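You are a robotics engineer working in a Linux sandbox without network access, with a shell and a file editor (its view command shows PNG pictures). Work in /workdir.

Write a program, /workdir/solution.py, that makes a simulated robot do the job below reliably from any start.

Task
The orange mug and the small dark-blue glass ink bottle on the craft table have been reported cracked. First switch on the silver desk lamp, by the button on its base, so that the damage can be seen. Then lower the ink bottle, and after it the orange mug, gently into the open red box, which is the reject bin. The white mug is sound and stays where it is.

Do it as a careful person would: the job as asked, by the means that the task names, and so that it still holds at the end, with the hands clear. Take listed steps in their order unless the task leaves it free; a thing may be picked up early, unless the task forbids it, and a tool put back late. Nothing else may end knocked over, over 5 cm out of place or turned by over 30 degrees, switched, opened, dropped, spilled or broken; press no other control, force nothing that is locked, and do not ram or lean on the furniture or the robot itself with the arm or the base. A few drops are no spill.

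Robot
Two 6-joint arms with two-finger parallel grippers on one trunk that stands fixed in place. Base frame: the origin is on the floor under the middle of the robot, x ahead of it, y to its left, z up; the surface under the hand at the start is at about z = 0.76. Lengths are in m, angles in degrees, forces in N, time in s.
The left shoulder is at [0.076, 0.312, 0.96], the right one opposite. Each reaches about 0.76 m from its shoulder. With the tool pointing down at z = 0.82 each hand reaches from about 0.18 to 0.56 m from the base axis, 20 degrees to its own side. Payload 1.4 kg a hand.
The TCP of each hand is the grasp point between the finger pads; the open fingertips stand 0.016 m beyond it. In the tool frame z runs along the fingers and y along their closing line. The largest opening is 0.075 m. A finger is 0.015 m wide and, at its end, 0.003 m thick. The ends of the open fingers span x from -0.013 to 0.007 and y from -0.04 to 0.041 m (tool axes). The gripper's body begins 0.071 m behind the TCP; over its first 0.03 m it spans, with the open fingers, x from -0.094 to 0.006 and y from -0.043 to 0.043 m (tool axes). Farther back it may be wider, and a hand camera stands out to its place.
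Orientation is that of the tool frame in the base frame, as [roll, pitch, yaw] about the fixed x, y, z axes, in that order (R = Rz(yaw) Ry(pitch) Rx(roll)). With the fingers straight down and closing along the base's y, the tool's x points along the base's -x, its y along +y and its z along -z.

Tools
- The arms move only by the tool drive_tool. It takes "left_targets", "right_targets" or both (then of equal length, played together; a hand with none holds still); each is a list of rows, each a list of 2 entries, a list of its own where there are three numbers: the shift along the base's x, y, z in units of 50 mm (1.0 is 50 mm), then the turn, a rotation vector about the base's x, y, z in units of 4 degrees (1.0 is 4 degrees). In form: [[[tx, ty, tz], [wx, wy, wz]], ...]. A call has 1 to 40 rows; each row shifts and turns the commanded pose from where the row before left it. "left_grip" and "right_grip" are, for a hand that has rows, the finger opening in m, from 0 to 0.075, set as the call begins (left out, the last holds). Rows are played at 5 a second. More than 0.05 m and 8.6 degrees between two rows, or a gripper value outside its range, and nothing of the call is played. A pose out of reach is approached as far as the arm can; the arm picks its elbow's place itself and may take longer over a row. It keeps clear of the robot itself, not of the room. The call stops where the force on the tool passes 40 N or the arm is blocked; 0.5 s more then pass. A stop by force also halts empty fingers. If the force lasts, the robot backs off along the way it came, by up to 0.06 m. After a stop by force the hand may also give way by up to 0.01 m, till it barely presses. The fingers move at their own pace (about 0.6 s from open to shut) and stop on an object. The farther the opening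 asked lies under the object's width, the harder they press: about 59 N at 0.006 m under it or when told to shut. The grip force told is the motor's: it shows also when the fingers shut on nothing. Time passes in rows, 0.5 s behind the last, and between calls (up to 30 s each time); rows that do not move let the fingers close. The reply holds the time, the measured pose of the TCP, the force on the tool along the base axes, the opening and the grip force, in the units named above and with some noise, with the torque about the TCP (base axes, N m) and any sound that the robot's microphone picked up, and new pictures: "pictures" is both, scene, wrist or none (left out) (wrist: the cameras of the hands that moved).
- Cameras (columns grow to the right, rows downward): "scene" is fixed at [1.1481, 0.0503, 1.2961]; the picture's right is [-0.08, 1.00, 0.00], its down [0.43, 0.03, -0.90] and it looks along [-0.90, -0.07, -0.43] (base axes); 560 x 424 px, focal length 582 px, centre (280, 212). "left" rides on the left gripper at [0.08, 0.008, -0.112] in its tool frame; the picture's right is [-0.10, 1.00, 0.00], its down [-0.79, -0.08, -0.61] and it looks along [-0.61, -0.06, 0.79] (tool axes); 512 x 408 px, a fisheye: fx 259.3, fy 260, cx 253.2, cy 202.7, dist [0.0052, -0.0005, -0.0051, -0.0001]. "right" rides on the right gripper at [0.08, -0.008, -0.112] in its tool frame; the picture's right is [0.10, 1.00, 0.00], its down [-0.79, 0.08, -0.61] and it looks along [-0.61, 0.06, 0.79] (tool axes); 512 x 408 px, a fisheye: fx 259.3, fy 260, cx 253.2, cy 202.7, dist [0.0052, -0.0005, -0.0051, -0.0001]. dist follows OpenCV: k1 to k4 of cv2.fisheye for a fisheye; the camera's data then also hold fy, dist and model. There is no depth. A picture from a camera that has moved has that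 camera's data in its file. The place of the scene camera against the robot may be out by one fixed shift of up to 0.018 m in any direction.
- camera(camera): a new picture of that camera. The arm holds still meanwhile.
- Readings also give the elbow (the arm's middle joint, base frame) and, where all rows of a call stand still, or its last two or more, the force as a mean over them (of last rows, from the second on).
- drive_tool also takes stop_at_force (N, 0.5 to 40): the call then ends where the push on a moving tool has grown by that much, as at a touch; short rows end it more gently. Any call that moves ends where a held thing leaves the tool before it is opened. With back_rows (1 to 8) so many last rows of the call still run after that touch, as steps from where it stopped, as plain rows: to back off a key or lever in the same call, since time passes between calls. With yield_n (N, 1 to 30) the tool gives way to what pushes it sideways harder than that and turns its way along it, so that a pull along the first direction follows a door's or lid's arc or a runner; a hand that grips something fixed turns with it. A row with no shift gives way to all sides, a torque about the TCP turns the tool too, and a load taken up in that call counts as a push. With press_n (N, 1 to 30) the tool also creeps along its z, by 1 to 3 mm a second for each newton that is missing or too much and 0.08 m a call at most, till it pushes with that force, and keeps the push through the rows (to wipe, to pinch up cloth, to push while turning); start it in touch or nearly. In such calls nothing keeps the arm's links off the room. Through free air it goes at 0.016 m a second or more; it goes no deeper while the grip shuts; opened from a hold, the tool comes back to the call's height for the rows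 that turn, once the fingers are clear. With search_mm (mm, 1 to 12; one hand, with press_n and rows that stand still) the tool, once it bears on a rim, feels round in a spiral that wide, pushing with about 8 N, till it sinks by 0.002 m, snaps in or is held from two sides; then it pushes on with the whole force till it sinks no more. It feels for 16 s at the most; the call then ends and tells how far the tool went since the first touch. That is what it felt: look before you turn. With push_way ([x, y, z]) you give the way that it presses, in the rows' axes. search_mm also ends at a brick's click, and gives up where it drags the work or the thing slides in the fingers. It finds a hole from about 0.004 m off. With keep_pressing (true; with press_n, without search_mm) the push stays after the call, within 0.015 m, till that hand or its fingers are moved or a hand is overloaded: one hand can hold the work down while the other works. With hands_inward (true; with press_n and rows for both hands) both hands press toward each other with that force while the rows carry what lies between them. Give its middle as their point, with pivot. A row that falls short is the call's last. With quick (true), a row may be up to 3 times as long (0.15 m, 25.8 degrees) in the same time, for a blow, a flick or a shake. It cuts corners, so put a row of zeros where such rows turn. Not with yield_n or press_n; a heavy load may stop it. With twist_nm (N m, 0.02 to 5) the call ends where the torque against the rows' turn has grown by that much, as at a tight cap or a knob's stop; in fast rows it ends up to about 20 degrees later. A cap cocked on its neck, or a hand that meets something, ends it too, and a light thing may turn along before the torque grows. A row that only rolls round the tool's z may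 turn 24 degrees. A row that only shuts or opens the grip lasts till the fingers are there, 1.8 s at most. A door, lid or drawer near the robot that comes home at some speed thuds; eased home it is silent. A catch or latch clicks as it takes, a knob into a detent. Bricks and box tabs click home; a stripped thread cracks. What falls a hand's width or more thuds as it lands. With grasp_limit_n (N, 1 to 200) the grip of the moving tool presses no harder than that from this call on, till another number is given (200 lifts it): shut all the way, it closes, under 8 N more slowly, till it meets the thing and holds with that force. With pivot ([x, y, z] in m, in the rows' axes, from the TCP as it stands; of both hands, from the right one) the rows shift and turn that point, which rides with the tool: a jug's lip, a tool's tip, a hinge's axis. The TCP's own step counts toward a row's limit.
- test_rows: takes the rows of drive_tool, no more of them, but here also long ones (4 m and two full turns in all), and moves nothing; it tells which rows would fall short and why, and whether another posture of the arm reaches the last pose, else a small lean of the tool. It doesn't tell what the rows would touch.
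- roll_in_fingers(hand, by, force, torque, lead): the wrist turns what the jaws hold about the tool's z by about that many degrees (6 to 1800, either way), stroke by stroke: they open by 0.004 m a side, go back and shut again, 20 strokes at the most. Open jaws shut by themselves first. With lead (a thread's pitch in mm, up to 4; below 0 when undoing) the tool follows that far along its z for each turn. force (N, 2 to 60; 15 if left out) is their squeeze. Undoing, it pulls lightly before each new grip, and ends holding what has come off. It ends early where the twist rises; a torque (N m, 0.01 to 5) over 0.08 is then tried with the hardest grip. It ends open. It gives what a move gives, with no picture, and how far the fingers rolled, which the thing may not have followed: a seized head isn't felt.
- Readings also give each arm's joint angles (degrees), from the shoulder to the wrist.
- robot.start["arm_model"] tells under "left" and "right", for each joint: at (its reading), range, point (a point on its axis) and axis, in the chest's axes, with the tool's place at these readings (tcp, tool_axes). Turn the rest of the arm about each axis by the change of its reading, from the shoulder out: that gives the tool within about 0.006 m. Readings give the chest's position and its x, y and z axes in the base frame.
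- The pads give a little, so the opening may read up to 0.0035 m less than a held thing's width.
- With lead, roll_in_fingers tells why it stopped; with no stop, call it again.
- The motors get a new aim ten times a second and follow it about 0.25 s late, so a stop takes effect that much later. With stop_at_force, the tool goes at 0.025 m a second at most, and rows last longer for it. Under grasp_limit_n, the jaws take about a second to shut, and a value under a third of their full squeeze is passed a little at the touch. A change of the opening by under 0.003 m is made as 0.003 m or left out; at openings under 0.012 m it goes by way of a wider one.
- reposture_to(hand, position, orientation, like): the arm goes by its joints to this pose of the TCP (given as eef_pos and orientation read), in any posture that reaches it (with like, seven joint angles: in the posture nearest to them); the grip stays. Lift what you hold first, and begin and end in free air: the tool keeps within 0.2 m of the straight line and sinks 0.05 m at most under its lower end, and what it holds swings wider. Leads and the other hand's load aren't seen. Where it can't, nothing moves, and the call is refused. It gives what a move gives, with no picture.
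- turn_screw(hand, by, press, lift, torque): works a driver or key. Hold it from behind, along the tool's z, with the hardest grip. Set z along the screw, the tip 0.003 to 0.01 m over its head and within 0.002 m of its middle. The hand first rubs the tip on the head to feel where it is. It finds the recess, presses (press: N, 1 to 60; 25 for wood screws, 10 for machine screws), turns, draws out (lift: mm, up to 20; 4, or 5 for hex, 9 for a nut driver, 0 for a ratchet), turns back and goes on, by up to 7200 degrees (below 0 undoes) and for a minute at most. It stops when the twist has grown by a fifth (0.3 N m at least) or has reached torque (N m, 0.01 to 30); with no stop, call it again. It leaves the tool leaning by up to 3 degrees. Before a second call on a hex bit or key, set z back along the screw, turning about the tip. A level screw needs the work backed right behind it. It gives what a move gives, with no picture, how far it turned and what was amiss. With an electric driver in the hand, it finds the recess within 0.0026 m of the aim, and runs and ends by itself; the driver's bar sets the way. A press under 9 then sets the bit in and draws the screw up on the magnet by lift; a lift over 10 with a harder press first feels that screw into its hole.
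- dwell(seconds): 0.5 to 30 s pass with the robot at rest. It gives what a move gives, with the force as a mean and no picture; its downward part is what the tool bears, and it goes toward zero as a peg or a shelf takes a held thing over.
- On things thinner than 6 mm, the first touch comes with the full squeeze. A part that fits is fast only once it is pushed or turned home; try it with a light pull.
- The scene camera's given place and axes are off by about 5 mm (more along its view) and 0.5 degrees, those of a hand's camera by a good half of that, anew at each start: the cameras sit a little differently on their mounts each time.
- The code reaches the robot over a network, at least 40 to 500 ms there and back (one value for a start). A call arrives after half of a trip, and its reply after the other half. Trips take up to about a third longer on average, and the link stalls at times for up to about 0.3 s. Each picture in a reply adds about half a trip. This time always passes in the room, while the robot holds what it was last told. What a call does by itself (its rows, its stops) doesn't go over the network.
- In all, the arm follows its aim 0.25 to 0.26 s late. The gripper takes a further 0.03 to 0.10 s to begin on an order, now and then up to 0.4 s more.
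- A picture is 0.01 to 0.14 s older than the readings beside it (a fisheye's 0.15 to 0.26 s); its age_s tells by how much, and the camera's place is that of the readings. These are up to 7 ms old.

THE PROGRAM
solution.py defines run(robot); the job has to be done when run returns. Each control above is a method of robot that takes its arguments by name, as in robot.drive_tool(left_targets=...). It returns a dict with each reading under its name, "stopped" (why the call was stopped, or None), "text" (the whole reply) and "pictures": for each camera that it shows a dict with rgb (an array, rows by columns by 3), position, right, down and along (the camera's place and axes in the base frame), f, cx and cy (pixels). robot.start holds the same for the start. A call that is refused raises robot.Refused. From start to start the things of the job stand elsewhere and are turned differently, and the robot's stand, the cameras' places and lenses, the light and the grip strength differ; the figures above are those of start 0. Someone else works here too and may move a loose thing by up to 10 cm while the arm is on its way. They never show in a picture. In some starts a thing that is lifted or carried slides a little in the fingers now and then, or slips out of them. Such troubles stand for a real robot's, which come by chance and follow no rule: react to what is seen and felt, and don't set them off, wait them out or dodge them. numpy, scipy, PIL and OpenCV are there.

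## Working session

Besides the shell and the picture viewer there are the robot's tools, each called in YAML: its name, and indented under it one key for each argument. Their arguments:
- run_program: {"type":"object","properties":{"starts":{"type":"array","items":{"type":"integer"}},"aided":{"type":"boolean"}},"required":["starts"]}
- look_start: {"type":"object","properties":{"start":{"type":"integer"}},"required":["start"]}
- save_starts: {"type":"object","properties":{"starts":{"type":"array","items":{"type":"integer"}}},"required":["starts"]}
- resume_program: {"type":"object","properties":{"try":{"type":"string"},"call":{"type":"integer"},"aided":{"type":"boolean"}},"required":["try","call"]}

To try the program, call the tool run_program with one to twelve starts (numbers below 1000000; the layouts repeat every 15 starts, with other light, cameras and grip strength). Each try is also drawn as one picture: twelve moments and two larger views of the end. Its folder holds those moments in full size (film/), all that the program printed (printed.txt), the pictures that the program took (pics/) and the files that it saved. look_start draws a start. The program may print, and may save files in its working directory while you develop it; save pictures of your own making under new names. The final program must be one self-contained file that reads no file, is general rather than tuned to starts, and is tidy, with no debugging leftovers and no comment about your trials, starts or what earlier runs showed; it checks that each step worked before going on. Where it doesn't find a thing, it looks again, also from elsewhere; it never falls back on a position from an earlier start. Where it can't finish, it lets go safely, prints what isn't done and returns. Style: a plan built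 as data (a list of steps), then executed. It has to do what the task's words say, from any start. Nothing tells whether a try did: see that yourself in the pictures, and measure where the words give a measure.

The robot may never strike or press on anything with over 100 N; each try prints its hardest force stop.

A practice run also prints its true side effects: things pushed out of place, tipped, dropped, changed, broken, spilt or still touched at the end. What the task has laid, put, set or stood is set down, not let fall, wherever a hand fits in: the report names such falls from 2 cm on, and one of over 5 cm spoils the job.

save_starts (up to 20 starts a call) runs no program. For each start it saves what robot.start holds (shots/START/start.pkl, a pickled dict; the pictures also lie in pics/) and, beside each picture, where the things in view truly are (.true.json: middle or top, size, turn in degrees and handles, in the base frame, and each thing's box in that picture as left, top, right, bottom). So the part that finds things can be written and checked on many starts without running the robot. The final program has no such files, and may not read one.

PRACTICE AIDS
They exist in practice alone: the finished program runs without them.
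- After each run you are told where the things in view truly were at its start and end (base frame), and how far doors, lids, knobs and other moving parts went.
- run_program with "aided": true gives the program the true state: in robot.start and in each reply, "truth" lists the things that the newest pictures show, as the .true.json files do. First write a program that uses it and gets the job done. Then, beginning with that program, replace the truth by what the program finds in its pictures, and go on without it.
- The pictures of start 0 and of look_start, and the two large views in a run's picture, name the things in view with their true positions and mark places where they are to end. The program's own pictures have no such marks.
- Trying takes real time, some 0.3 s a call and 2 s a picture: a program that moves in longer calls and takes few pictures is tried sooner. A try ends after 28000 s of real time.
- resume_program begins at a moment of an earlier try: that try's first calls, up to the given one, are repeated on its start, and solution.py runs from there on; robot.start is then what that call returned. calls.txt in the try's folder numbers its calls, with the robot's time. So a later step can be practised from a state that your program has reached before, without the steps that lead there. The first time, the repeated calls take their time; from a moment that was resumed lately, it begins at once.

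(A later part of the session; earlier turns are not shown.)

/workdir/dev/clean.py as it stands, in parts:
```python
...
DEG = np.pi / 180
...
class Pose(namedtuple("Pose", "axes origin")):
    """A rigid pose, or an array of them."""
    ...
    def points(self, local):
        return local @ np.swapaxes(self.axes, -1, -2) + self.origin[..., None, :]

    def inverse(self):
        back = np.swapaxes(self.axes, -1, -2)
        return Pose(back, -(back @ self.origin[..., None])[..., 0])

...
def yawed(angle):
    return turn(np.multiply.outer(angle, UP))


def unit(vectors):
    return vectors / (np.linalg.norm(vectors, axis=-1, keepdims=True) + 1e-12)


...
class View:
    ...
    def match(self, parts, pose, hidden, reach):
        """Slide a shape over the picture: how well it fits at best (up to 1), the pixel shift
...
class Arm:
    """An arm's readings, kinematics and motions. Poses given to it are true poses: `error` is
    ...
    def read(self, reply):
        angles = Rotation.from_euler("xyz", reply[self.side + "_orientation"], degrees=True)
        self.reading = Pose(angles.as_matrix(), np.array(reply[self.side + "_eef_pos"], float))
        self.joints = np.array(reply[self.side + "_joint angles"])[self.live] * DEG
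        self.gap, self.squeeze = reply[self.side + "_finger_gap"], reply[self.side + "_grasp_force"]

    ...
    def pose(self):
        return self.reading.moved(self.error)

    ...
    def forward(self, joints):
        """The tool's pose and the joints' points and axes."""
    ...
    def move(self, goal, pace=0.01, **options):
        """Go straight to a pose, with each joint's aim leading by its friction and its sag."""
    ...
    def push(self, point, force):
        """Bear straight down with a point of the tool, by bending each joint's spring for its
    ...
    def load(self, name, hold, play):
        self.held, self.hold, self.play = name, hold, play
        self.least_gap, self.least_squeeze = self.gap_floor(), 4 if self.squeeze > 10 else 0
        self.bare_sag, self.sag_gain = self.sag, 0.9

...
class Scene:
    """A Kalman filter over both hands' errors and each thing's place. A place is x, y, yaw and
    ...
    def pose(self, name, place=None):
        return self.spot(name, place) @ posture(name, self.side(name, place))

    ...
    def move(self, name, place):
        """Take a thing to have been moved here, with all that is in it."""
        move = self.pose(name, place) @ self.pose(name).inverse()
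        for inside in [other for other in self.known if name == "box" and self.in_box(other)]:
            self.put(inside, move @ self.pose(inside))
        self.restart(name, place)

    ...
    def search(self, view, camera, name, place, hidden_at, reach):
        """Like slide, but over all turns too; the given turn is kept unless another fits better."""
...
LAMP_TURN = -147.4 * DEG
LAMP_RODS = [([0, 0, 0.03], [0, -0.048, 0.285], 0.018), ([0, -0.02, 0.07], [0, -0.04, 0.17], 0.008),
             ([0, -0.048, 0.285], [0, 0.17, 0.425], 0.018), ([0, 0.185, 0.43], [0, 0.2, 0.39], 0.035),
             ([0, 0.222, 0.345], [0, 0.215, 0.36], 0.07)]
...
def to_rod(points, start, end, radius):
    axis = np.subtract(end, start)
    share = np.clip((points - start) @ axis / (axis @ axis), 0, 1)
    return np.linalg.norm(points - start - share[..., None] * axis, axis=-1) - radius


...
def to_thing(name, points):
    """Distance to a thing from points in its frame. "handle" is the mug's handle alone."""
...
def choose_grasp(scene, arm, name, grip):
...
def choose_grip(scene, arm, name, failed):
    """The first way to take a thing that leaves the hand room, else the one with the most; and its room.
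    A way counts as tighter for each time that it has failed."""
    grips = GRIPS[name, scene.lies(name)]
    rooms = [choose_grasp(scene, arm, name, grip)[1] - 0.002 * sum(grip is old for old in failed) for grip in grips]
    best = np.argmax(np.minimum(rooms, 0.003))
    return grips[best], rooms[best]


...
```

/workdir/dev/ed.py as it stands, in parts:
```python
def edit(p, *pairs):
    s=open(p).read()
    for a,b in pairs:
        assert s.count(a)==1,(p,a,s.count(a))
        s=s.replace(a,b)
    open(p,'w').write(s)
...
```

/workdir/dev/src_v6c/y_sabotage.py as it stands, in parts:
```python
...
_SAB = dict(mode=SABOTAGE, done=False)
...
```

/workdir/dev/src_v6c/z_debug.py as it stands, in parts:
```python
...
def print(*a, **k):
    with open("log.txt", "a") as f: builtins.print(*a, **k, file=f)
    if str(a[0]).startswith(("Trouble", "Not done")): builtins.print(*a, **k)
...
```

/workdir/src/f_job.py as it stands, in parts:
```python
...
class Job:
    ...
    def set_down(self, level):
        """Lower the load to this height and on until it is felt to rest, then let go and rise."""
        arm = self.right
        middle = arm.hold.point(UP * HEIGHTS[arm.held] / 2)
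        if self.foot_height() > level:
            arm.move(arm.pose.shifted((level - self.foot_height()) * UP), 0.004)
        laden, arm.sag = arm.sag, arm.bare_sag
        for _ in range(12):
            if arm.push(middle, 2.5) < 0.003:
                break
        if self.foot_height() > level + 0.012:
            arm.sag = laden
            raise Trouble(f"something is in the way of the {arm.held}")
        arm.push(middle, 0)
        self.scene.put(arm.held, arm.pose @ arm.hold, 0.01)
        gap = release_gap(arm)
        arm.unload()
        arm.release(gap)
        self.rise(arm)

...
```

View /workdir/runs/043_start441/film.png

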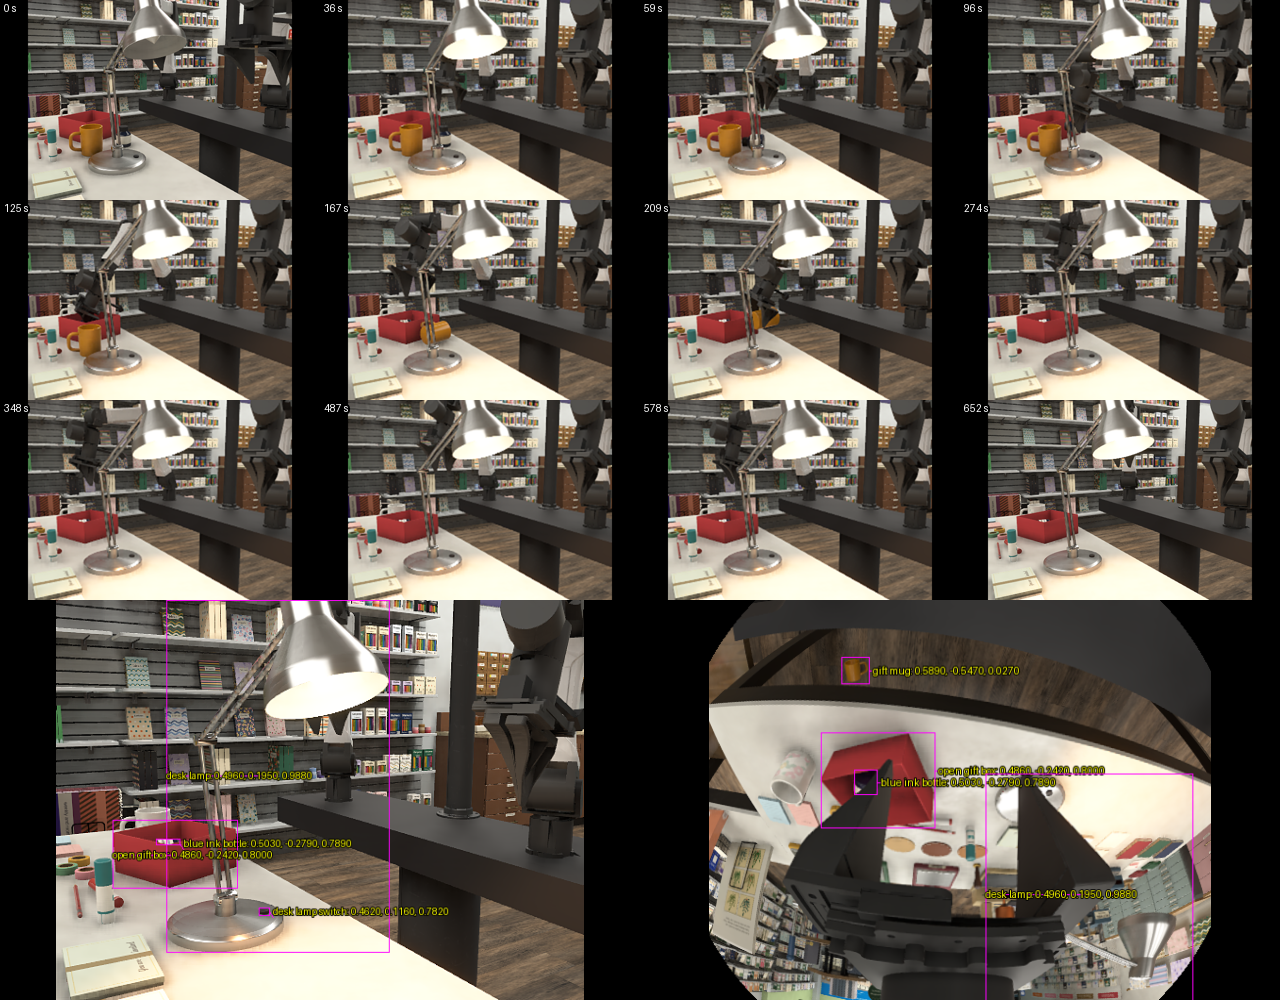

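```bash
cd /workdir && python3 - <<'E'
import re,glob,numpy as np
out={}
for f in sorted(glob.glob('runs/0[34][0-9]_start*/log.txt')):
    prev=None;seq=[]
    for l in open(f):
        m=re.search(r' r (\S+) .*?at \[([^\]]*)\]',l)
        if not m: continue
        p=np.array(m[2].split(),float)
        if m[1].startswith('push<set_down'):
            if not seq: seq=[prev]; kind=m[1].split('<')[2]
            seq.append(p)
        else:
            if seq:
                out.setdefault(kind,[]).append((len(seq)-1,np.linalg.norm((seq[-1]-seq[0])[:2]),seq[0][2]-seq[-1][2],f.split('/')[1])); seq=[]
        prev=p
for k,v in out.items():
    d=np.array([x[1] for x in v]);n=np.array([x[0] for x in v])
    print(k,len(v),'drift pct',np.round(np.percentile(d,[50,90,99,100])*1000),'n',np.percentile(n,[50,90,100]))
    for x in sorted(v,key=lambda x:-x[1])[:6]: print('   ',x[0],round(x[1]*1000),round(x[2]*1000),x[3])
E
```

```text
lower_into_box 120 drift pct [ 1.  1.  6. 18.] n [2. 2. 6.]
    6 18 21 031_start302
    3 6 2 041_start450
    2 5 1 042_start450
    2 4 0 040_start421
    3 4 2 042_start439
    2 2 1 039_start410
let_go 4 drift pct [ 6. 12. 14. 14.] n [2.5 3.7 4. ]
    4 14 28 042_start450
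    3 6 8 042_start447
    2 6 0 040_start421
    2 1 6 041_start450
pick_up 2 drift pct [42. 58. 61. 62.] n [ 7.5 10.3 11. ]
    11 62 96 043_start441
    4 22 45 043_start447
```

```bash
cd /workdir && cp -r src dev/src_v6d && cat dev/ed.py && python3 - <<'E'
import sys; sys.path.insert(0,'dev')
from ed import edit
edit('src/f_job.py',
("""        laden, arm.sag = arm.sag, arm.bare_sag
        for _ in range(12):
            if arm.push(middle, 2.5) < 0.003:
                break
""","""        laden, arm.sag, over = arm.sag, arm.bare_sag, arm.pose
        for _ in range(12):
            if arm.push(middle, 2.5) < 0.003:
                break
            if np.linalg.norm((arm.pose.origin - over.origin)[:2]) > 0.012:  # soft pushes through air go askew
                arm.move(Pose(over.axes, np.r_[over.origin[:2], arm.pose.origin[2] + 0.005]), 0.004)
"""))
edit('src/e_plan.py',
("""    rooms = [choose_grasp(scene, arm, name, grip)[1] - 0.002 * sum(grip is old for old in failed) for grip in grips]
    best = np.argmax(np.minimum(rooms, 0.003))
""","""    rooms = np.minimum([choose_grasp(scene, arm, name, grip)[1] for grip in grips], 0.0075)
    rooms -= [0.002 * sum(grip is old for old in failed) for grip in grips]
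    best = np.argmax(np.minimum(rooms, 0.003))
"""))
E
./build.sh "slack mug"; awk 'length>120' dev/clean.py
```

```text
def edit(p, *pairs):
    s=open(p).read()
    for a,b in pairs:
        assert s.count(a)==1,(p,a,s.count(a))
        s=s.replace(a,b)
    open(p,'w').write(s)
def between(p, a, b, new):
    s=open(p).read(); i=s.index(a); j=s.index(b,i) if b else len(s)
    open(p,'w').write(s[:i]+new+s[j:])
1667 solution.py
```

```bash
cd /workdir && cat >> src/y_sabotage.py <<'E'
def _follow(self, view, arm, _f=Scene.follow_hold):
    mode = _SAB["mode"].split()
    if mode[0] == "back" and arm.held in mode[1:] and "back" + arm.held not in _SAB:
        _SAB["back" + arm.held] = True; print("SABOTAGE unseen", arm.held); return False
    return _f(self, view, arm)
Scene.follow_hold = _follow
E
./build.sh "back bottle mug"
```

```text
1673 solution.py
```

run_program:
  starts: [451,454,456]
  aided: true

```text
start 451: the program ran to its end; ended at 351 s after 202 calls; force stops 0; side effects: none; picture: runs/044_start451/film.png
truly, at the start (base frame, m): desk lamp switch middle [0.403, 0.177, 0.782], slid to -0.0 (shut 0.0, open 0.002); blue ink bottle middle [0.37, 0.01, 0.794], turned -90.0 degrees; open gift box middle [0.432, -0.226, 0.8], turned 176.0 degrees; gift mug middle [0.509, 0.03, 0.805], turned 0.0 degrees; lid middle [0.37, 0.01, 0.823], turned -90.0 degrees; desk lamp middle [0.45, 0.249, 0.988], turned 180.0 degrees; transfer mug middle [0.449, -0.39, 0.805], turned 0.0 degrees; marker pen middle [0.59, -0.09, 0.769], turned -82.0 degrees; roll of washi tape middle [0.6, -0.23, 0.767], turned -90.0 degrees; glue stick middle [0.61, 0.03, 0.808], turned -90.0 degrees; roll of washi tape middle [0.6, -0.33, 0.767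], turned -90.0 degrees; pencil middle [0.635, -0.09, 0.764], turned -95.0 degrees; roll of washi tape middle [0.63, -0.28, 0.767], turned -90.0 degrees
truly, at the end (base frame, m): desk lamp switch middle [0.403, 0.177, 0.782], slid to -0.0 (shut 0.0, open 0.002); blue ink bottle middle [0.4, -0.218, 0.798], turned -153.0 degrees; open gift box middle [0.432, -0.226, 0.8], turned 176.0 degrees; gift mug middle [0.464, -0.245, 0.809], turned 54.0 degrees; lid middle [0.4, -0.218, 0.827], turned -153.0 degrees; desk lamp middle [0.45, 0.249, 0.988], turned 180.0 degrees; transfer mug middle [0.449, -0.39, 0.805], turned 0.0 degrees; invitation box middle [0.65, 0.37, 0.766], turned -91.0 degrees
truly, parts that move: desk lamp switch slides from 0 (shut) to 2 (open) mm: -0 at the start, -0 to 0.8 on the way, -0 at the end
Trouble (lower the ink bottle into the red box): the bottle slid in the fingers
Trouble (lower the ink bottle into the red box): the bottle does not sit in the fingers as it should
Trouble (lower the orange mug into the red box): the mug slipped out of the fingers
Trouble (lower the orange mug into the red box): the mug does not sit in the fingers as it should

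start 454: the program ran to its end; ended at 336 s after 159 calls; force stops 0; side effects: none; picture: runs/044_start454/film.png
truly, at the start (base frame, m): desk lamp switch middle [0.453, 0.227, 0.782], slid to -0.0 (shut 0.0, open 0.002); blue ink bottle middle [0.42, 0.06, 0.794], turned -90.0 degrees; open gift box middle [0.455, -0.15, 0.8], turned 43.0 degrees; gift mug middle [0.559, 0.08, 0.805], turned 0.0 degrees; lid middle [0.42, 0.06, 0.823], turned -90.0 degrees; desk lamp middle [0.5, 0.299, 0.988], turned 180.0 degrees; transfer mug middle [0.499, -0.34, 0.805], turned 0.0 degrees; glue stick middle [0.66, 0.08, 0.808], turned -90.0 degrees
truly, at the end (base frame, m): desk lamp switch middle [0.453, 0.227, 0.782], slid to -0.0 (shut 0.0, open 0.002); blue ink bottle middle [0.498, -0.133, 0.798], turned -93.0 degrees; open gift box middle [0.455, -0.15, 0.8], turned 43.0 degrees; gift mug middle [0.44, -0.135, 0.809], turned 50.0 degrees; desk lamp middle [0.5, 0.299, 0.988], turned 180.0 degrees; lid middle [0.498, -0.133, 0.827], turned -93.0 degrees; transfer mug middle [0.499, -0.34, 0.805], turned 0.0 degrees
truly, parts that move: desk lamp switch slides from 0 (shut) to 2 (open) mm: -0 at the start, -0 to 0.8 on the way, -0 at the end
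Trouble (lower the ink bottle into the red box): the bottle does not sit in the fingers as it should
Trouble (lower the orange mug into the red box): the mug does not sit in the fingers as it should

start 456: the program ran to its end; ended at 341 s after 192 calls; force stops 0; side effects: none; picture: runs/044_start456/film.png
truly, at the start (base frame, m): desk lamp switch middle [0.453, 0.127, 0.782], slid to -0.0 (shut 0.0, open 0.002); blue ink bottle middle [0.42, -0.04, 0.794], turned -90.0 degrees; open gift box middle [0.482, -0.229, 0.8], turned 112.0 degrees; gift mug middle [0.559, -0.02, 0.805], turned 0.0 degrees; lid middle [0.42, -0.04, 0.823], turned -90.0 degrees; transfer mug middle [0.499, -0.44, 0.805], turned 0.0 degrees; desk lamp middle [0.5, 0.199, 0.988], turned 180.0 degrees; marker pen middle [0.64, -0.14, 0.769], turned -82.0 degrees; roll of washi tape middle [0.65, -0.28, 0.767], turned -90.0 degrees
truly, at the end (base frame, m): desk lamp switch middle [0.458, 0.12, 0.782], slid to -0.0 (shut 0.0, open 0.002); blue ink bottle middle [0.475, -0.269, 0.789], turned -80.0 degrees; open gift box middle [0.482, -0.229, 0.8], turned 112.0 degrees; gift mug middle [0.502, -0.205, 0.809], turned -51.0 degrees; desk lamp middle [0.498, 0.197, 0.988], turned -174.0 degrees; lid middle [0.505, -0.264, 0.789], turned -80.0 degrees
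truly, parts that move: desk lamp switch slides from 0 (shut) to 2 (open) mm: -0 at the start, -0 to 1 on the way, -0 at the end
Trouble (lower the ink bottle into the red box): the bottle slipped out of the fingers
Trouble (lower the ink bottle into the red box): something is in the way of the bottle
Trouble (lower the orange mug into the red box): the mug slipped out of the fingers
Trouble (lower the orange mug into the red box): the mug slipped out of the fingers
Trouble (lower the orange mug into the red box): the mug does not sit in the fingers as it should
```

```bash
cd /workdir && cat > dev/lg.sh <<'E'
#!/bin/bash
# lg.sh RUN from to : log lines by call number
awk -v a=$2 -v b=$3 '/^#/{n=substr($1,2)+0} n>=a && n<=b' /workdir/runs/$1/log.txt | sed 's/ F \[.*sag \[[^]]*\]//; s/err \[[^]]*\] \[[^]]*\]//; s/t=[0-9.]* //; s/  */ /g; s/TRULYMOVED/MV/g; s/(lower the [a-z ]*)//' | cut -c1-${4:-170}
E
chmod +x dev/lg.sh; grep -n -E "Trouble|SABOT" runs/044_start456/log.txt | cut -c1-120; dev/lg.sh 044_start456 30 100 | grep -v "move<travel\|settle" | head -70
```

```text
49:Trouble (lower the ink bottle into the red box): the bottle slipped out of the fingers
87:SABOTAGE unseen bottle
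91:Trouble (lower the ink bottle into the red box): something is in the way of the bottle
135:Trouble (lower the orange mug into the red box): the mug slipped out of the fingers
165:Trouble (lower the orange mug into the red box): the mug slipped out of the fingers
194:SABOTAGE unseen mug
207:Trouble (lower the orange mug into the red box): the mug does not sit in the fingers as it should
#30 r move<feel_to<descend at [ 0.419 -0.054 0.791] off [-3. -3.3 -1. ] 0.5deg gap 0.075 sq 0.1 
#32 LOOK r bottle(7,-7,0) box(6,-8,0) 0.2s
#33 r grip<_g<take at [ 0.422 -0.051 0.793] gap 0.0514 sq 16.3 
#34 r move<rise<_rise at [ 0.419 -0.055 0.806] off [-3.2 -3.7 -6.3] 1.4deg gap 0.0514 sq 16.3 foot 12.9 
#35 r move<tilt_bottle<pick_up at [ 0.417 -0.057 0.814] off [-1.7 -2.2 -2.5] 0.6deg gap 0.0514 sq 16.5 foot 18.9 
#36 r move<rise<_rise at [ 0.417 -0.058 0.833] off [-0.1 -0.8 0.2] 0.0deg gap 0.0514 sq 16.1 foot 37.9 
#38 r report_slip<drive<_d at [ 0.42 -0.056 0.859] gap 0.0169 sq 0.0 
#38 r move<rise<_rise at [ 0.42 -0.056 0.859] off [2.6 1.8 5.9] 1.2deg gap 0.0169 sq 0.0 ?
Trouble : the bottle slipped out of the fingers
#39 r move<rise<_rise at [ 0.419 -0.055 0.908] off [-0.2 -0.4 -2.5] 0.7deg gap 0.0 sq 25.2 
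#41 LOOK r box(11,-12,0) mug(13,-10,0) MV mug [3. 1.] 0deg MV bottle [37. 14.] -3deg 0.1s
#43 LOOK r bottle(11,-12,-0)TILT91.0LIES[468. -38. -4.] box(11,-13,0) mug(12,-12,0) 0.4s
 plan [ 0.451 -0.037 0.784] heading -4 lean 18 room 14 0.0s
 plan [ 0.436 -0.036 0.786] heading -4 lean 18 room 19 0.0s
 plan [ 0.468 -0.046 0.789] heading 86 lean 38 room -2 0.0s
 plan [ 0.491 -0.04 0.789] heading -4 lean 38 room 5 0.1s
 plan [ 0.451 -0.037 0.784] heading -4 lean 18 room 14 0.0s
#45 LOOK r bottle(11,-11,-0)TILT91.0LIES[468. -37. -4.] box(11,-12,1) mug(11,-11,0) 1.2s
 plan [ 0.451 -0.036 0.784] heading -4 lean 18 room 14 0.0s
 plan [ 0.436 -0.035 0.786] heading -4 lean 18 room 19 0.0s
 plan [ 0.467 -0.046 0.789] heading 86 lean 38 room -2 0.0s
 plan [ 0.491 -0.039 0.789] heading -4 lean 38 room 5 0.1s
 plan [ 0.451 -0.036 0.784] heading -4 lean 18 room 14 0.0s
#47 LOOK r bottle(11,-12,0)TILT91.0LIES[468. -38. -4.] box(10,-13,1) mug(11,-11,0) 0.8s
 plan [ 0.45 -0.037 0.784] heading -4 lean 18 room 14 0.0s
#50 LOOK r bottle(11,-12,-0)TILT91.0LIES[468. -38. -4.] box(10,-13,1) mug(10,-11,-1) MV lamp [ 3. -0.] -359deg 1.2s
 plan [ 0.45 -0.036 0.784] heading -4 lean 18 room 14 0.0s
#51 r move<feel_to<descend at [ 0.451 -0.037 0.828] off [ 0.7 -0.4 0.2] 0.1deg gap 0.0664 sq 0.1 
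#52 r move<feel_to<descend at [ 0.451 -0.038 0.812] off [ 0.3 -1.2 -1.5] 0.1deg gap 0.0664 sq 0.1 
#53 r move<feel_to<descend at [ 0.45 -0.039 0.798] off [-0.5 -2.1 -1.3] 0.5deg gap 0.0664 sq 0.1 
#54 r move<feel_to<descend at [ 0.45 -0.036 0.783] off [-0.7 0.2 -1.3] 0.2deg gap 0.0664 sq 0.1 
#55 LOOK r bottle(11,-12,0)TILT91.0LIES[468. -38. -3.] box(10,-12,1) 1.4s
#58 LOOK r bottle(11,-13,-0)TILT91.0LIES[468. -39. -3.] box(10,-11,0) 0.3s
#59 r grip<_g<take at [ 0.451 -0.037 0.781] gap 0.0499 sq 17.0 
#60 r move<rise<_rise at [ 0.45 -0.04 0.796] off [-1.7 -2.7 -5.2] 1.2deg gap 0.0499 sq 17.6 foot 14.5 
#61 r move<rise<_rise at [ 0.448 -0.041 0.819] off [-1.3 -1. -2.1] 0.1deg gap 0.0499 sq 17.4 foot 37.5 
#62 r move<rise<_rise at [ 0.442 -0.045 0.836] off [-6.3 -4.4 -5.4] 1.7deg gap 0.0499 sq 17.0 foot 53.8 
#63 r move<rise<_rise at [ 0.445 -0.044 0.893] off [3.1 1.7 0.6] 0.6deg gap 0.0499 sq 17.2 foot 110.7 
SABOTAGE unseen bottle
#64 LOOK r box(10,-11,0) 0.2s
#65 r move<set_down<pick_up at [ 0.465 -0.022 0.86 ] off [23.8 15.7 27.7] 7.9deg gap 0.0499 sq 17.2 foot 77.2 the right forearm leant on something, up to 9 N
#66 r push<set_down<pick_up at [ 0.467 -0.022 0.858] gap 0.0499 sq 17.5 foot 75.6 the right forearm leant on something, up to 13 N
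Trouble : something is in the way of the bottle
#67 r move<rise<_rise at [ 0.447 -0.036 0.87 ] off [-20.4 -14.2 -23. ] 6.2deg gap 0.0499 sq 17.4 foot 87.7 the right forearm leant on something, up to 12 N
#68 r move<rise<_rise at [ 0.442 -0.035 0.89 ] off [-4.9 0.4 -2.9] 1.4deg gap 0.0499 sq 16.8 foot 107.5 
#69 LOOK r HELD bottle [-30. -7. 44.] tilt 94/97.0 in tool [ 18. -1. -10.] box(11,-11,1) MV lamp [ 3. -1.] 2deg 0.2s
 plan [ 0.469 -0.277 0.786] heading 13 lean 24 room 14 1.4s
#71 LOOK r HELD bottle [-28. -19. 41.] tilt 92/92.0 in tool [17. -0. -9.] box(10,-11,0) mug(11,-11,0) 0.2s
 plan [ 0.467 -0.278 0.788] heading 12 lean 25 room 12 1.0s
#73 LOOK r HELD bottle [-28. -18. 40.] tilt 91/90.0 in tool [16. -0. -8.] box(10,-11,0) mug(11,-11,0) 0.2s
 plan [ 0.467 -0.278 0.788] heading 12 lean 26 room 11 1.0s
#74 r move<feel_to<descend at [ 0.461 -0.278 0.859] off [-4.7 -0.3 -0.3] 0.7deg gap 0.0499 sq 17.3 foot 74.8 
#75 r move<feel_to<descend at [ 0.464 -0.278 0.832] off [-2.8 0.1 -0.8] 0.5deg gap 0.0499 sq 17.5 foot 47.9 
#76 r move<feel_to<descend at [ 0.465 -0.278 0.806] off [-2.3 0.1 0.1] 0.4deg gap 0.0499 sq 17.5 foot 22.4 
#77 LOOK r box(10,-11,0) 0.2s
#78 r move<set_down<lower_into_box at [ 0.465 -0.279 0.793] off [-0.1 0. 4.9] 0.1deg gap 0.0499 sq 16.4 foot 8.9 
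#79 r push<set_down<lower_into_box at [ 0.464 -0.277 0.793] gap 0.0499 sq 16.9 foot 8.8 
#80 r push<set_down<lower_into_box at [ 0.464 -0.277 0.793] gap 0.0499 sq 17.2 foot 9.0 
 TRUE before release box [ 482. -229. 760.] tilt 0.0 mug [543. -19. 760.] tilt 0.0 bottle [ 474. -263. 756.] tilt 89.0
#82 r grip<_g<release at [ 0.463 -0.277 0.793] gap 0.0619 sq 0.1 
 TRUE after box [ 482. -229. 760.] tilt 0.0 mug [543. -19. 760.] tilt 0.0 bottle [ 476. -268. 755.] tilt 91.0
#84 r move<rise<_rise at [ 0.452 -0.249 0.902] off [-4.5 -0.1 -4. ] 1.8deg gap 0.0619 sq 0.0 
#86 LOOK r bottle(10,-8,-0)TILT91.0LIES[ 485. -277. 10.] box(7,-8,0) mug(8,-7,-0) MV bottle [ 0. -6.] -2deg 0.5s
Done: lower the ink bottle into the red box
 plan [ 0.543 -0.03 0.822] heading 29 lean 52 room 19 0.1s
 plan [ 0.561 -0.053 0.834] heading 29 lean 28 room 17 0.1s
 plan [ 0.543 -0.03 0.822] heading 29 lean 52 room 19 0.1s
#88 LOOK r box(7,-8,0) mug(9,-8,0) 0.2s
 plan [ 0.544 -0.031 0.822] heading 29 lean 52 room 20 0.1s
#90 LOOK r box(7,-8,0) mug(10,-8,0) 0.2s
```

```bash
cd /workdir && cat dev/t_plan7.py | head -40; sed -n 1,74p src/z_debug.py; grep -l "leant\|struck" runs/0[34]*/log.txt | wc -l; grep -h -o "the [a-z]* [a-z ]* \(leant\|struck\)[^N]*N" runs/0[34]*/log.txt | sed 's/[0-9]* N//' | sort | uniq -c
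```

```text
# lying mug at random places near where it stood: room of both end grips
from fake import *
from multiprocessing import Pool
def one(a_):
    n,k=a_; r=np.random.default_rng(n*100+k)
    f=Fake(n); j=Job(f); sc=true_scene(n); a=j.right; put(a,Pose(tool_axes(.2,.4),np.array([.33,-.08,1.03])))
    sc.place('bottle')[:2]=sc.place('box')[:2]+[-.03,0]; p0=sc.place('mug')[:2].copy()-[.015,.01]
    for _ in range(200):
        y=r.uniform(-np.pi,np.pi); sc.place('mug')[:]=np.r_[p0+r.uniform(.05,.11)*yawed(y)[:2,0],y+r.normal()*.6,r.choice([-3,3])]
        pts=sc.pose('mug').points(load_balls('mug')[:,:3])
        if min(to_thing(s,sc.pose(o).inverse().points(pts)).min() for o,s in (('box','box'),('lamp','lamp base')))>0.001 and not sc.in_box('mug'): break
    return [choose_grasp(sc,a,'mug',g)[1]*1000 for g in GRIPS['mug',True]]
if __name__=='__main__':
    with Pool(2) as p: R=np.array(p.map(one,[(n,k) for n in [0,1,2,3,4,5,6,7,9,10,11,12,13,14] for k in range(10)]))
    for c in (R[:,0],R[:,1],R.max(1)): print(np.percentile(c,[5,10,20,30,40,50,70,90]).round(1),[(c>t).mean().round(2) for t in (0,2,3,4)])


# ---- debug hooks (development only)
import copy, pickle, time, builtins
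def print(*a, **k):
    with open("log.txt", "a") as f: builtins.print(*a, **k, file=f)
    if str(a[0]).startswith(("Trouble", "Not done")): builtins.print(*a, **k)
_DBG = dict(truth={}, looks=[], n=0)
def _true_places():
    T = _DBG["truth"]; P = {}
    for n, k in (("box", "open gift box"), ("mug", "gift mug"), ("bottle", "blue ink bottle")):
        if k in T:
            t = T[k]; a = t["yaw"] * DEG; c = np.array(t["centre"])
            if n == "mug" and t["tilt"] < 45: c = c - 0.0195 * np.array([np.cos(a), np.sin(a), 0])
            P[n] = np.r_[c[:2], a, c[2] - {"box": .04, "mug": .045, "bottle": .034}[n], t["tilt"]]
    if "desk lamp switch" in T and "desk lamp" in T:
        a = T["desk lamp"]["yaw"] * DEG + np.arctan2(-0.03, 0.047); b = np.array(T["desk lamp switch"]["centre"])
        P["lamp"] = np.r_[(b - yawed(a) @ BUTTON)[:2], a, TABLE, 0]
    return P
class _Robot:
    def __init__(s, r):
        s.r, s.start, s.Refused = r, r.start, r.Refused; s.note(r.start)
    def note(s, rep):
        for t in rep.get("truth") or []: _DBG["truth"][t["name"]] = t
    def camera(s, **k):
        rep = s.r.camera(**k); _DBG["n"] += 1; _DBG["cam"] = _DBG.get("cam", 0) + 1; s.note(rep); _DBG["pic"] = rep["pictures"][k["camera"]]; return rep
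    def drive_tool(s, **k):
        rep = s.r.drive_tool(**k); _DBG["n"] += 1; s.note(rep); _DBG["rep"] = rep; return rep
_drive, _look, _run, _best = Arm.drive, Scene.look, run, best_pose
def _d(self, aims, grip=None, pause=2, **o):
    import sys
    who = [sys._getframe(i).f_code.co_name for i in (1, 2, 3)]; goal = sys._getframe(1).f_locals.get("goal"); stop = "?"
    try:
        stop = _drive(self, aims, grip, pause, **o); return stop
    finally:
        r = _DBG["rep"]; heard = [l[:120] for l in r["text"].split("\n") if not l.startswith(("left_", "right_", "chest", "truth", "clock", "right joints allow", "left joints allow")) and l.strip()]
        off = "" if goal is None else "off %s %.1fdeg" % (((self.pose.origin - goal.origin) * 1000).round(1), np.linalg.norm(self.pose.step_to(goal)[:3]) / DEG)
        print(f"#{_DBG['n']} t={r['clock']} {self.side[0]} {'<'.join(who)} at {self.pose.origin.round(3)} {off} gap {self.gap} sq {self.squeeze} F {r[self.side + '_force']} q3 {self.joints[2] / DEG:.0f} sag {(self.sag[1:4] / DEG).round(1)}",
              "foot %.1f" % ((((self.pose @ self.hold).points(load_balls(self.held)[:, :3])[:, 2].min()) - TABLE) * 1000) if self.held else "", (r["stopped"] or stop or "")[:75], *heard)
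def _l(self, arm, **k):
    snap = copy.deepcopy(self.__dict__), {a: copy.deepcopy(b) for a, b in arm.__dict__.items() if a != "robot"}
    t0 = time.process_time(); seen = _look(self, arm, **k); P = _true_places(); out = []
    for n in sorted(seen):
        if n == arm.held:
            p = arm.pose @ arm.hold; e = p.origin - (P[n][[0, 1, 3]] if n in P else 0)
            out.append(f"HELD {n} {(e * 1000).round(0)} tilt {np.arccos(min(1, p.axes[2, 2])) / DEG:.0f}/{P[n][4] if n in P else ''} in tool {(arm.hold.origin * 1000).round(0)}")
        elif n in P:
            e = self.place(n)[:3] - P[n][:3]; per = {"box": np.pi / 2, "bottle": 1e-9}.get(n, 2 * np.pi)
            out.append(f"{n}({e[0] * 1000:.0f},{e[1] * 1000:.0f},{((e[2] + per / 2) % per - per / 2) / DEG:.0f})" + (f"TILT{P[n][4]}" if P[n][4] > 3 else "") + (f"LIES{(self.place(n)[:3] * [1000, 1000, 1 / DEG]).round(0)}" if self.lies(n) else ""))
        else: out.append(f"{n}{(self.place(n) * [1000, 1000, 1 / DEG, 1]).round(0)}")
    for n, p in P.items():
        old = _DBG.setdefault("old", {}).get(n)
        if old is not None and n != arm.held and np.linalg.norm(old[:2] - p[:2]) > 0.0025: out.append(f"TRULYMOVED {n} {((p - old)[:2] * 1000).round(0)} {(p - old)[2] / DEG:.0f}deg")
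        _DBG["old"][n] = p
    print(f"#{_DBG['n']}   LOOK {arm.side[0]} err {(arm.error[:3] / DEG).round(1)} {(arm.error[3:] * 1000).round(0)}", *out, f"{time.process_time() - t0:.1f}s")
    pickle.dump(dict(scene=snap[0], arm=snap[1], k=k, pic=_DBG["pic"], truth=P, raw=copy.deepcopy(_DBG["truth"])) if 0 else dict(scene=snap[0], arm={a: (tuple(b) if isinstance(b, Pose) else b) for a, b in snap[1].items()}, k=k, pic={a: b for a, b in _DBG["pic"].items() if a != "rgb"}, truth=P, cam=_DBG["cam"]), open(f"look{_DBG['n']:03d}.pkl", "wb"))
    return seen
def best_pose(scene, arm, poses, *a, **k):
    t0 = time.process_time(); p, room = _best(scene, arm, poses, *a, **k)
    print(f"      plan {p.origin.round(3)} heading {bearing(np.cross(p.axes[:, 1], UP)) / DEG:.0f} lean {np.arccos(-p.axes[2, 2]) / DEG:.0f} room {room * 1000:.0f} {time.process_time() - t0:.1f}s"); return p, room
_grip = Arm.grip
def _g(self, gap, **o):
    def note(tag):
        _DBG["robot"].camera(camera="scene"); P = _true_places()
        print("      TRUE", tag, *[f"{n} {(p[[0, 1, 3]] * 1000).round(0)} tilt {p[4]}" for n, p in P.items() if n != "lamp"])
    if _DBG["truth"] and gap > 0: note("before release")
    _grip(self, gap, **o)
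    if _DBG["truth"] and gap > 0: note("after")
Arm.drive, Scene.look, Arm.grip = _d, _l, _g
def _glow(self, _g=Job.lamp_glow):
    g = _g(self); print("      glow", round(g[0], 3), g[1], self.left.clicks); return g
Job.lamp_glow = _glow
def run(robot):
    _DBG['robot'] = _Robot(robot); _run(_DBG['robot'])
7
      1 the commanded pose is n the right forearm leant on something, up to 
     30 the right forearm leant on something, up to 
```

```bash
cd /workdir && for f in $(grep -l "leant\|struck" runs/0[34]*/log.txt); do echo $f $(grep -c leant $f); grep leant $f | sed 's/ F \[.*sag \[[^]]*\]//; s/t=[0-9.]* //; s/  */ /g' | cut -c1-190 | head -3; done; sed -n 1,30p dev/replay.py
```

```text
runs/034_start346/log.txt 3
#51 r move<settle<home_in at [0.392 0.022 0.842] off [-1. -0.1 2.1] 0.2deg gap 0.0655 sq 0.0 the right forearm leant on something, up to 8 N
#53 r move<descend<_descend at [0.392 0.021 0.829] off [ 0.2 -0.7 2. ] 0.4deg gap 0.0655 sq 0.0 the right forearm leant on something, up to 5 N
#54 r move<descend<_descend at [0.391 0.021 0.811] off [-0.9 -1.5 -1.6] 0.1deg gap 0.0655 sq 0.0 the right forearm leant on something, up to 5 N
runs/034_start351/log.txt 4
#49 r move<settle<home_in at [ 0.45 -0.03 0.85] off [ 3.7 -2.9 9.6] 1.2deg gap 0.0659 sq 0.0 the right forearm leant on something, up to 6 N
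#50 r move<settle<home_in at [ 0.455 -0.027 0.847] off [8.9 0.2 6.6] 2.0deg gap 0.0659 sq 0.0 the right forearm leant on something, up to 5 N
#60 r move<rise<_rise at [ 0.433 -0.035 0.836] off [-2.8 -3.7 -4.7] 1.2deg gap 0.0499 sq 17.7 foot 54.0 the right forearm leant on something, up to 4 N
runs/034_start352/log.txt 1
#62 r move<rise<_rise at [0.487 0.023 0.901] off [1.5 0.8 5. ] 0.6deg gap 0.0501 sq 21.3 foot 114.4 the right forearm leant on something, up to 4 N
runs/034_start356/log.txt 7
#62 r move<descend<_descend at [ 0.408 -0.026 0.806] off [-0.9 5. 5.2] 1.0deg gap 0.0745 sq 0.2 the right forearm leant on something, up to 5 N
#63 r move<descend<_descend at [ 0.41 -0.023 0.795] off [-0.1 7.6 6. ] 1.5deg gap 0.0745 sq 0.2 the right forearm leant on something, up to 7 N
#64 r move<settle<take at [ 0.408 -0.024 0.794] off [-1.4 7. 4.7] 1.0deg gap 0.0745 sq 0.0 the right forearm leant on something, up to 6 N
runs/034_start357/log.txt 11
#59 r move<settle<home_in at [0.506 0.091 0.85 ] off [ 6.2 4.2 11. ] 2.4deg gap 0.0449 sq 0.0 the right forearm leant on something, up to 5 N
#62 r move<rise<_rise at [0.498 0.084 0.895] off [ -3.9 -10.7 -14.6] 3.5deg gap 0.0449 sq 0.0 the right forearm leant on something, up to 4 N
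#70 r move<settle<home_in at [0.492 0.088 0.85 ] off [-6.3 -2.2 11.1] 0.5deg gap 0.0449 sq 0.1 stopped in row 7 (right hand): the arm was blocked; the commanded pose is n the right forearm l
runs/043_start441/log.txt 1
#45 r move<feel_to<settle at [ 0.456 -0.028 0.841] off [-0.7 -0.2 2.8] 0.1deg gap 0.066 sq 0.1 the right forearm leant on something, up to 4 N
runs/044_start456/log.txt 4
#48 r move<feel_to<settle at [ 0.451 -0.035 0.847] off [0.1 1.2 8. ] 0.8deg gap 0.0664 sq 0.2 the right forearm leant on something, up to 4 N
#65 r move<set_down<pick_up at [ 0.465 -0.022 0.86 ] off [23.8 15.7 27.7] 7.9deg gap 0.0499 sq 17.2 foot 77.2 the right forearm leant on something, up to 9 N
#66 r push<set_down<pick_up at [ 0.467 -0.022 0.858] gap 0.0499 sq 17.5 foot 75.6 the right forearm leant on something, up to 13 N
import sys, pickle, glob, copy, os, numpy as np, cv2
sys.path.insert(0, '/workdir/dev')
from clean import *
import clean
class Cam:
    def __init__(s, pic, side): s.p = {'pictures': {side: pic}, 'text': ''}
    def camera(s, camera): return s.p
def load(path):
    d = pickle.load(open(path, 'rb')); run = os.path.dirname(path)
    files = [f for f in sorted(glob.glob(run + '/pics/*.png')) if not os.path.basename(f).startswith('000_')]
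    f = files[d['cam'] - 1]; assert d['arm']['side'] in f, (f, path)
    pic = dict(d['pic'], rgb=cv2.imread(f)[..., ::-1].copy())
    sc = Scene(); fresh = sc.state, sc.spread; sc.__dict__.update(d['scene'])
    if len(sc.state) == 24:
        ix = np.array([k for k in range(28) if k < 12 or k % 4 != 3])
        fresh[0][ix] = sc.state; fresh[1][np.ix_(ix, ix)] = sc.spread; sc.state, sc.spread = fresh
    arm = Arm.__new__(Arm); arm.__dict__.update({a: Pose(*b) if isinstance(b, tuple) and len(b) == 2 else b for a, b in d['arm'].items()})
    arm.robot = Cam(pic, arm.side); arm.__dict__.setdefault('clicks', 0)
    return sc, arm, d
def errors(sc, seen, P, arm):
    out = {}
    for n in sorted(seen):
        if n != arm.held and n in P:
            e = sc.place(n)[:3] - P[n][:3]; per = {"box": np.pi / 2, "bottle": 1e-9}.get(n, 2 * np.pi)
            out[n] = (round(e[0] * 1000), round(e[1] * 1000), round(((e[2] + per / 2) % per - per / 2) / DEG)) + (('LIES', round(sc.place(n)[2] / DEG)) if sc.lies(n) else ())
        else: out[n] = 'held' if n == arm.held else tuple((sc.place(n) * [1000, 1000, 1 / DEG, 1]).round().astype(int).tolist())
    return out
def overlay(sc, arm, view, reading, seen):
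    im = view.rgb.astype(np.uint8)[..., ::-1].copy(); cam = reading.moved(arm.error) @ arm.mount
    for n in SHAPES:
```

```bash
cd /workdir/dev && cat > t_fore.py <<'E'
import re,glob,pickle,numpy as np
from clean import *
rows=[]
for f in sorted(glob.glob('../runs/0[34][0-9]_start*/log.txt')):
    run=f.split('/')[2]
    if int(run[:3])<34: continue
    L=open(f).read().split('\n'); looks={int(p[-7:-4]):p for p in glob.glob(f[:-7]+'look*.pkl')}
    for i,l in enumerate(L):
        m=re.match(r'#(\d+) +LOOK r',l)
        if not m or int(m[1]) not in looks: continue
        d=pickle.load(open(looks[int(m[1])],'rb'))
        if 'lamp' not in d['scene']['known']: continue
        prev=[x for x in L[:i] if re.match(r'#\d+ t=',x)][-1]
        arm=Arm.__new__(Arm); arm.__dict__.update({a: Pose(*b) if isinstance(b, tuple) and len(b) == 2 else b for a, b in d['arm'].items()})
        sc=Scene(); sc.__dict__.update(d['scene'])
        links=arm.forward(arm.joints)[1]; s=np.arange(-0.3,0.8,0.02)
        pts=links[3]+s[:,None]*(links[2]-links[3])
        lamp=sc.pose('lamp'); 
        if 'lamp' in d['truth']: lt=sc.pose('lamp',np.r_[d['truth']['lamp'][:3],0])
        else: lt=lamp
        ds=np.array([to_rod(lt.inverse().points(pts)@yawed(LAMP_TURN),*r) for r in LAMP_RODS])
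        dd=ds[:,s>=-1e-9]; k,j=np.unravel_index(dd.argmin(),dd.shape)
        db=to_thing('lamp',lamp.inverse().points(pts[s>=-1e-9])).min()
        loc=(lt.inverse().points(links[[3,2]])@yawed(LAMP_TURN))
        rows.append((dd.min(),db,k,s[s>=-1e-9][j],'leant' in prev,run,m[1],loc[0].round(3),unit(loc[1]-loc[0]).round(2),'lamp' in d['truth']))
rows.sort(key=lambda r:r[0])
for r in rows[:45]: print('%.0f believed %.0f rod %d s %.2f'%(r[0]*1000,r[1]*1000,r[2],r[3]),'CONTACT' if r[4] else '       ',*r[5:])
print([ (round(r[0]*1000),r[5],r[6]) for r in rows[45:] if r[4]])
E
OMP_NUM_THREADS=1 python3 t_fore.py
```

```text
57 believed 56 rod 0 s 0.00         034_start356 55 [-0.068 -0.066  0.309] [-0.69 -0.68  0.26] True
67 believed 65 rod 0 s 0.00         034_start351 56 [-0.043 -0.12   0.268] [-0.8  -0.53  0.28] True
68 believed 68 rod 0 s 0.00         034_start356 70 [-0.081 -0.073  0.26 ] [-0.64 -0.63  0.44] True
75 believed 74 rod 0 s 0.00         034_start356 59 [-0.082 -0.083  0.309] [-0.68 -0.66  0.33] True
75 believed 75 rod 0 s 0.00 CONTACT 034_start356 67 [-0.085 -0.082  0.264] [-0.64 -0.62  0.45] True
76 believed 70 rod 0 s 0.00         042_start449 67 [ 0.011 -0.139  0.306] [-0.82 -0.53  0.21] True
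76 believed 70 rod 0 s 0.00         040_start434 64 [ 0.012 -0.139  0.307] [-0.82 -0.53  0.2 ] True
77 believed 81 rod 0 s 0.00         043_start444 63 [-0.003 -0.14   0.311] [-0.78 -0.62  0.12] True
78 believed 75 rod 0 s 0.00         034_start351 52 [-0.037 -0.128  0.322] [-0.84 -0.53  0.11] True
80 believed 83 rod 0 s 0.00         042_start444 63 [-0.005 -0.142  0.31 ] [-0.78 -0.61  0.13] True
81 believed 84 rod 0 s 0.00         040_start429 63 [-0.005 -0.143  0.31 ] [-0.78 -0.61  0.14] True
83 believed 91 rod 0 s 0.00         039_start410 63 [-0.01  -0.144  0.312] [-0.74 -0.56  0.38] True
84 believed 92 rod 0 s 0.00         039_start380 67 [-0.015 -0.145  0.311] [-0.73 -0.56  0.39] True
86 believed 76 rod 0 s 0.00         043_start441 53 [-0.095 -0.087  0.264] [-0.8  -0.5   0.34] True
86 believed 86 rod 0 s 0.00         034_start356 53 [-0.09  -0.093  0.311] [-0.67 -0.65  0.35] True
87 believed 77 rod 0 s 0.00         043_start441 51 [-0.094 -0.089  0.262] [-0.79 -0.49  0.36] True
87 believed 80 rod 0 s 0.00 CONTACT 043_start441 46 [-0.09  -0.09   0.319] [-0.83 -0.53  0.18] True
88 believed 88 rod 0 s 0.00         044_start451 120 [-0.011 -0.151  0.306] [-0.77 -0.6   0.2 ] True
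90 believed 93 rod 0 s 0.00         043_start444 86 [-0.019 -0.151  0.312] [-0.77 -0.61  0.2 ] True
91 believed 95 rod 0 s 0.00         039_start362 66 [-0.008 -0.155  0.308] [-0.74 -0.54  0.4 ] True
92 believed 96 rod 0 s 0.00         040_start437 65 [-0.005 -0.155  0.307] [-0.74 -0.54  0.4 ] True
92 believed 88 rod 0 s 0.00         043_start441 86 [-0.045 -0.148  0.297] [-0.93 -0.34  0.16] True
92 believed 91 rod 0 s 0.00         044_start456 58 [-0.076 -0.126  0.268] [-0.77 -0.51  0.39] True
93 believed 93 rod 0 s 0.00         040_start434 31 [-0.078 -0.127  0.277] [-0.66 -0.57  0.49] True
93 believed 89 rod 0 s 0.00         034_start346 57 [-0.086 -0.117  0.269] [-0.69 -0.61  0.39] True
94 believed 91 rod 0 s 0.00         044_start456 115 [-0.033 -0.153  0.307] [-0.91 -0.39  0.13] True
94 believed 93 rod 0 s 0.00         044_start456 55 [-0.076 -0.129  0.265] [-0.77 -0.51  0.4 ] True
94 believed 92 rod 2 s 0.00         034_start356 76 [-0.081 -0.068  0.365] [-0.75 -0.66  0.11] True
95 believed 95 rod 0 s 0.00 CONTACT 034_start346 52 [-0.075 -0.121  0.326] [-0.69 -0.68  0.23] True
96 believed 96 rod 0 s 0.00         039_start301 92 [-0.026 -0.156  0.31 ] [-0.76 -0.6   0.24] True
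96 believed 92 rod 0 s 0.00         040_start426 82 [-0.013 -0.159  0.307] [-0.86 -0.48  0.16] True
98 believed 99 rod 0 s 0.00         041_start421 91 [-0.028 -0.159  0.307] [-0.76 -0.6   0.26] True
98 believed 98 rod 0 s 0.00         034_start346 89 [-0.016 -0.159  0.318] [-0.88 -0.47  0.09] True
99 believed 99 rod 0 s 0.00         044_start451 143 [-0.033 -0.157  0.31 ] [-0.75 -0.61  0.26] True
101 believed 101 rod 0 s 0.00         040_start434 28 [-0.075 -0.125  0.335] [-0.72 -0.62  0.31] True
101 believed 101 rod 0 s 0.00         044_start456 50 [-0.074 -0.133  0.324] [-0.8  -0.55  0.24] True
101 believed 99 rod 0 s 0.00 CONTACT 034_start351 62 [-0.043 -0.119  0.371] [-0.83 -0.55 -0.08] True
102 believed 100 rod 0 s 0.00         035_start366 88 [ 0.005 -0.165  0.312] [-0.89 -0.46  0.07] True
103 believed 107 rod 0 s 0.00         036_start384 65 [ 0.01  -0.163  0.32 ] [-0.81 -0.57  0.1 ] True
104 believed 106 rod 0 s 0.00         034_start354 89 [ 0.014 -0.164  0.319] [-0.82 -0.57  0.09] True
104 believed 101 rod 0 s 0.00         044_start456 136 [-0.046 -0.159  0.307] [-0.9  -0.38  0.2 ] True
104 believed 103 rod 0 s 0.00         035_start361 89 [ 0.02  -0.164  0.319] [-0.81 -0.58  0.09] True
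105 believed 105 rod 0 s 0.00         039_start401 67 [-0.012 -0.168  0.308] [-0.81 -0.49  0.33] True
106 believed 105 rod 0 s 0.00         039_start311 65 [-0.012 -0.169  0.308] [-0.81 -0.49  0.32] True
107 believed 108 rod 0 s 0.00         039_start315 32 [-0.082 -0.142  0.279] [-0.7  -0.69  0.16] True
[(110, '034_start357', '91'), (117, '034_start357', '89'), (120, '034_start357', '77'), (155, '034_start352', '63'), (349, '034_start356', '78')]
```

```bash
cd /workdir/dev && OMP_NUM_THREADS=1 python3 - <<'E'
import pickle,numpy as np
from clean import *
for p in ['../runs/044_start456/look050.pkl','../runs/044_start456/look041.pkl']:
    d=pickle.load(open(p,'rb'))
    arm=Arm.__new__(Arm); arm.__dict__.update({a: Pose(*b) if isinstance(b, tuple) and len(b) == 2 else b for a, b in d['arm'].items()})
    tool,pts,axes=arm.forward(arm.joints)
    print((arm.joints/DEG).round(0)); print(tool.inverse().points(pts)[2:].round(3)); print((axes@tool.axes)[2:].round(2))
E
ls ../runs/044_start456/film; ls ../runs/043_start441/film
```

```text
[ 35.  46.  72.  51. 100.  39.]
[[ 0.114 -0.169 -0.344]
 [-0.052 -0.011 -0.239]
 [-0.075  0.025 -0.166]
 [-0.044 -0.    -0.131]]
[[ 0.62  0.77 -0.18]
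 [ 0.62  0.77 -0.18]
 [ 0.78 -0.63 -0.  ]
 [ 0.    0.    1.  ]]
[ 33. -13.  99.  85.  96.  29.]
[[ 0.173 -0.123 -0.202]
 [-0.048 -0.007 -0.24 ]
 [-0.079  0.019 -0.166]
 [-0.044 -0.    -0.131]]
[[ 0.48  0.87 -0.11]
 [ 0.48  0.87 -0.11]
 [ 0.88 -0.48 -0.  ]
 [ 0.    0.    1.  ]]
00_0s.png
01_23s.png
02_41s.png
03_66s.png
04_92s.png
05_116s.png
06_139s.png
07_171s.png
08_215s.png
09_264s.png
10_298s.png
11_341s.png
00_0s.png
01_36s.png
02_59s.png
03_96s.png
04_125s.png
05_167s.png
06_209s.png
07_274s.png
08_348s.png
09_487s.png
10_578s.png
11_652s.png
```

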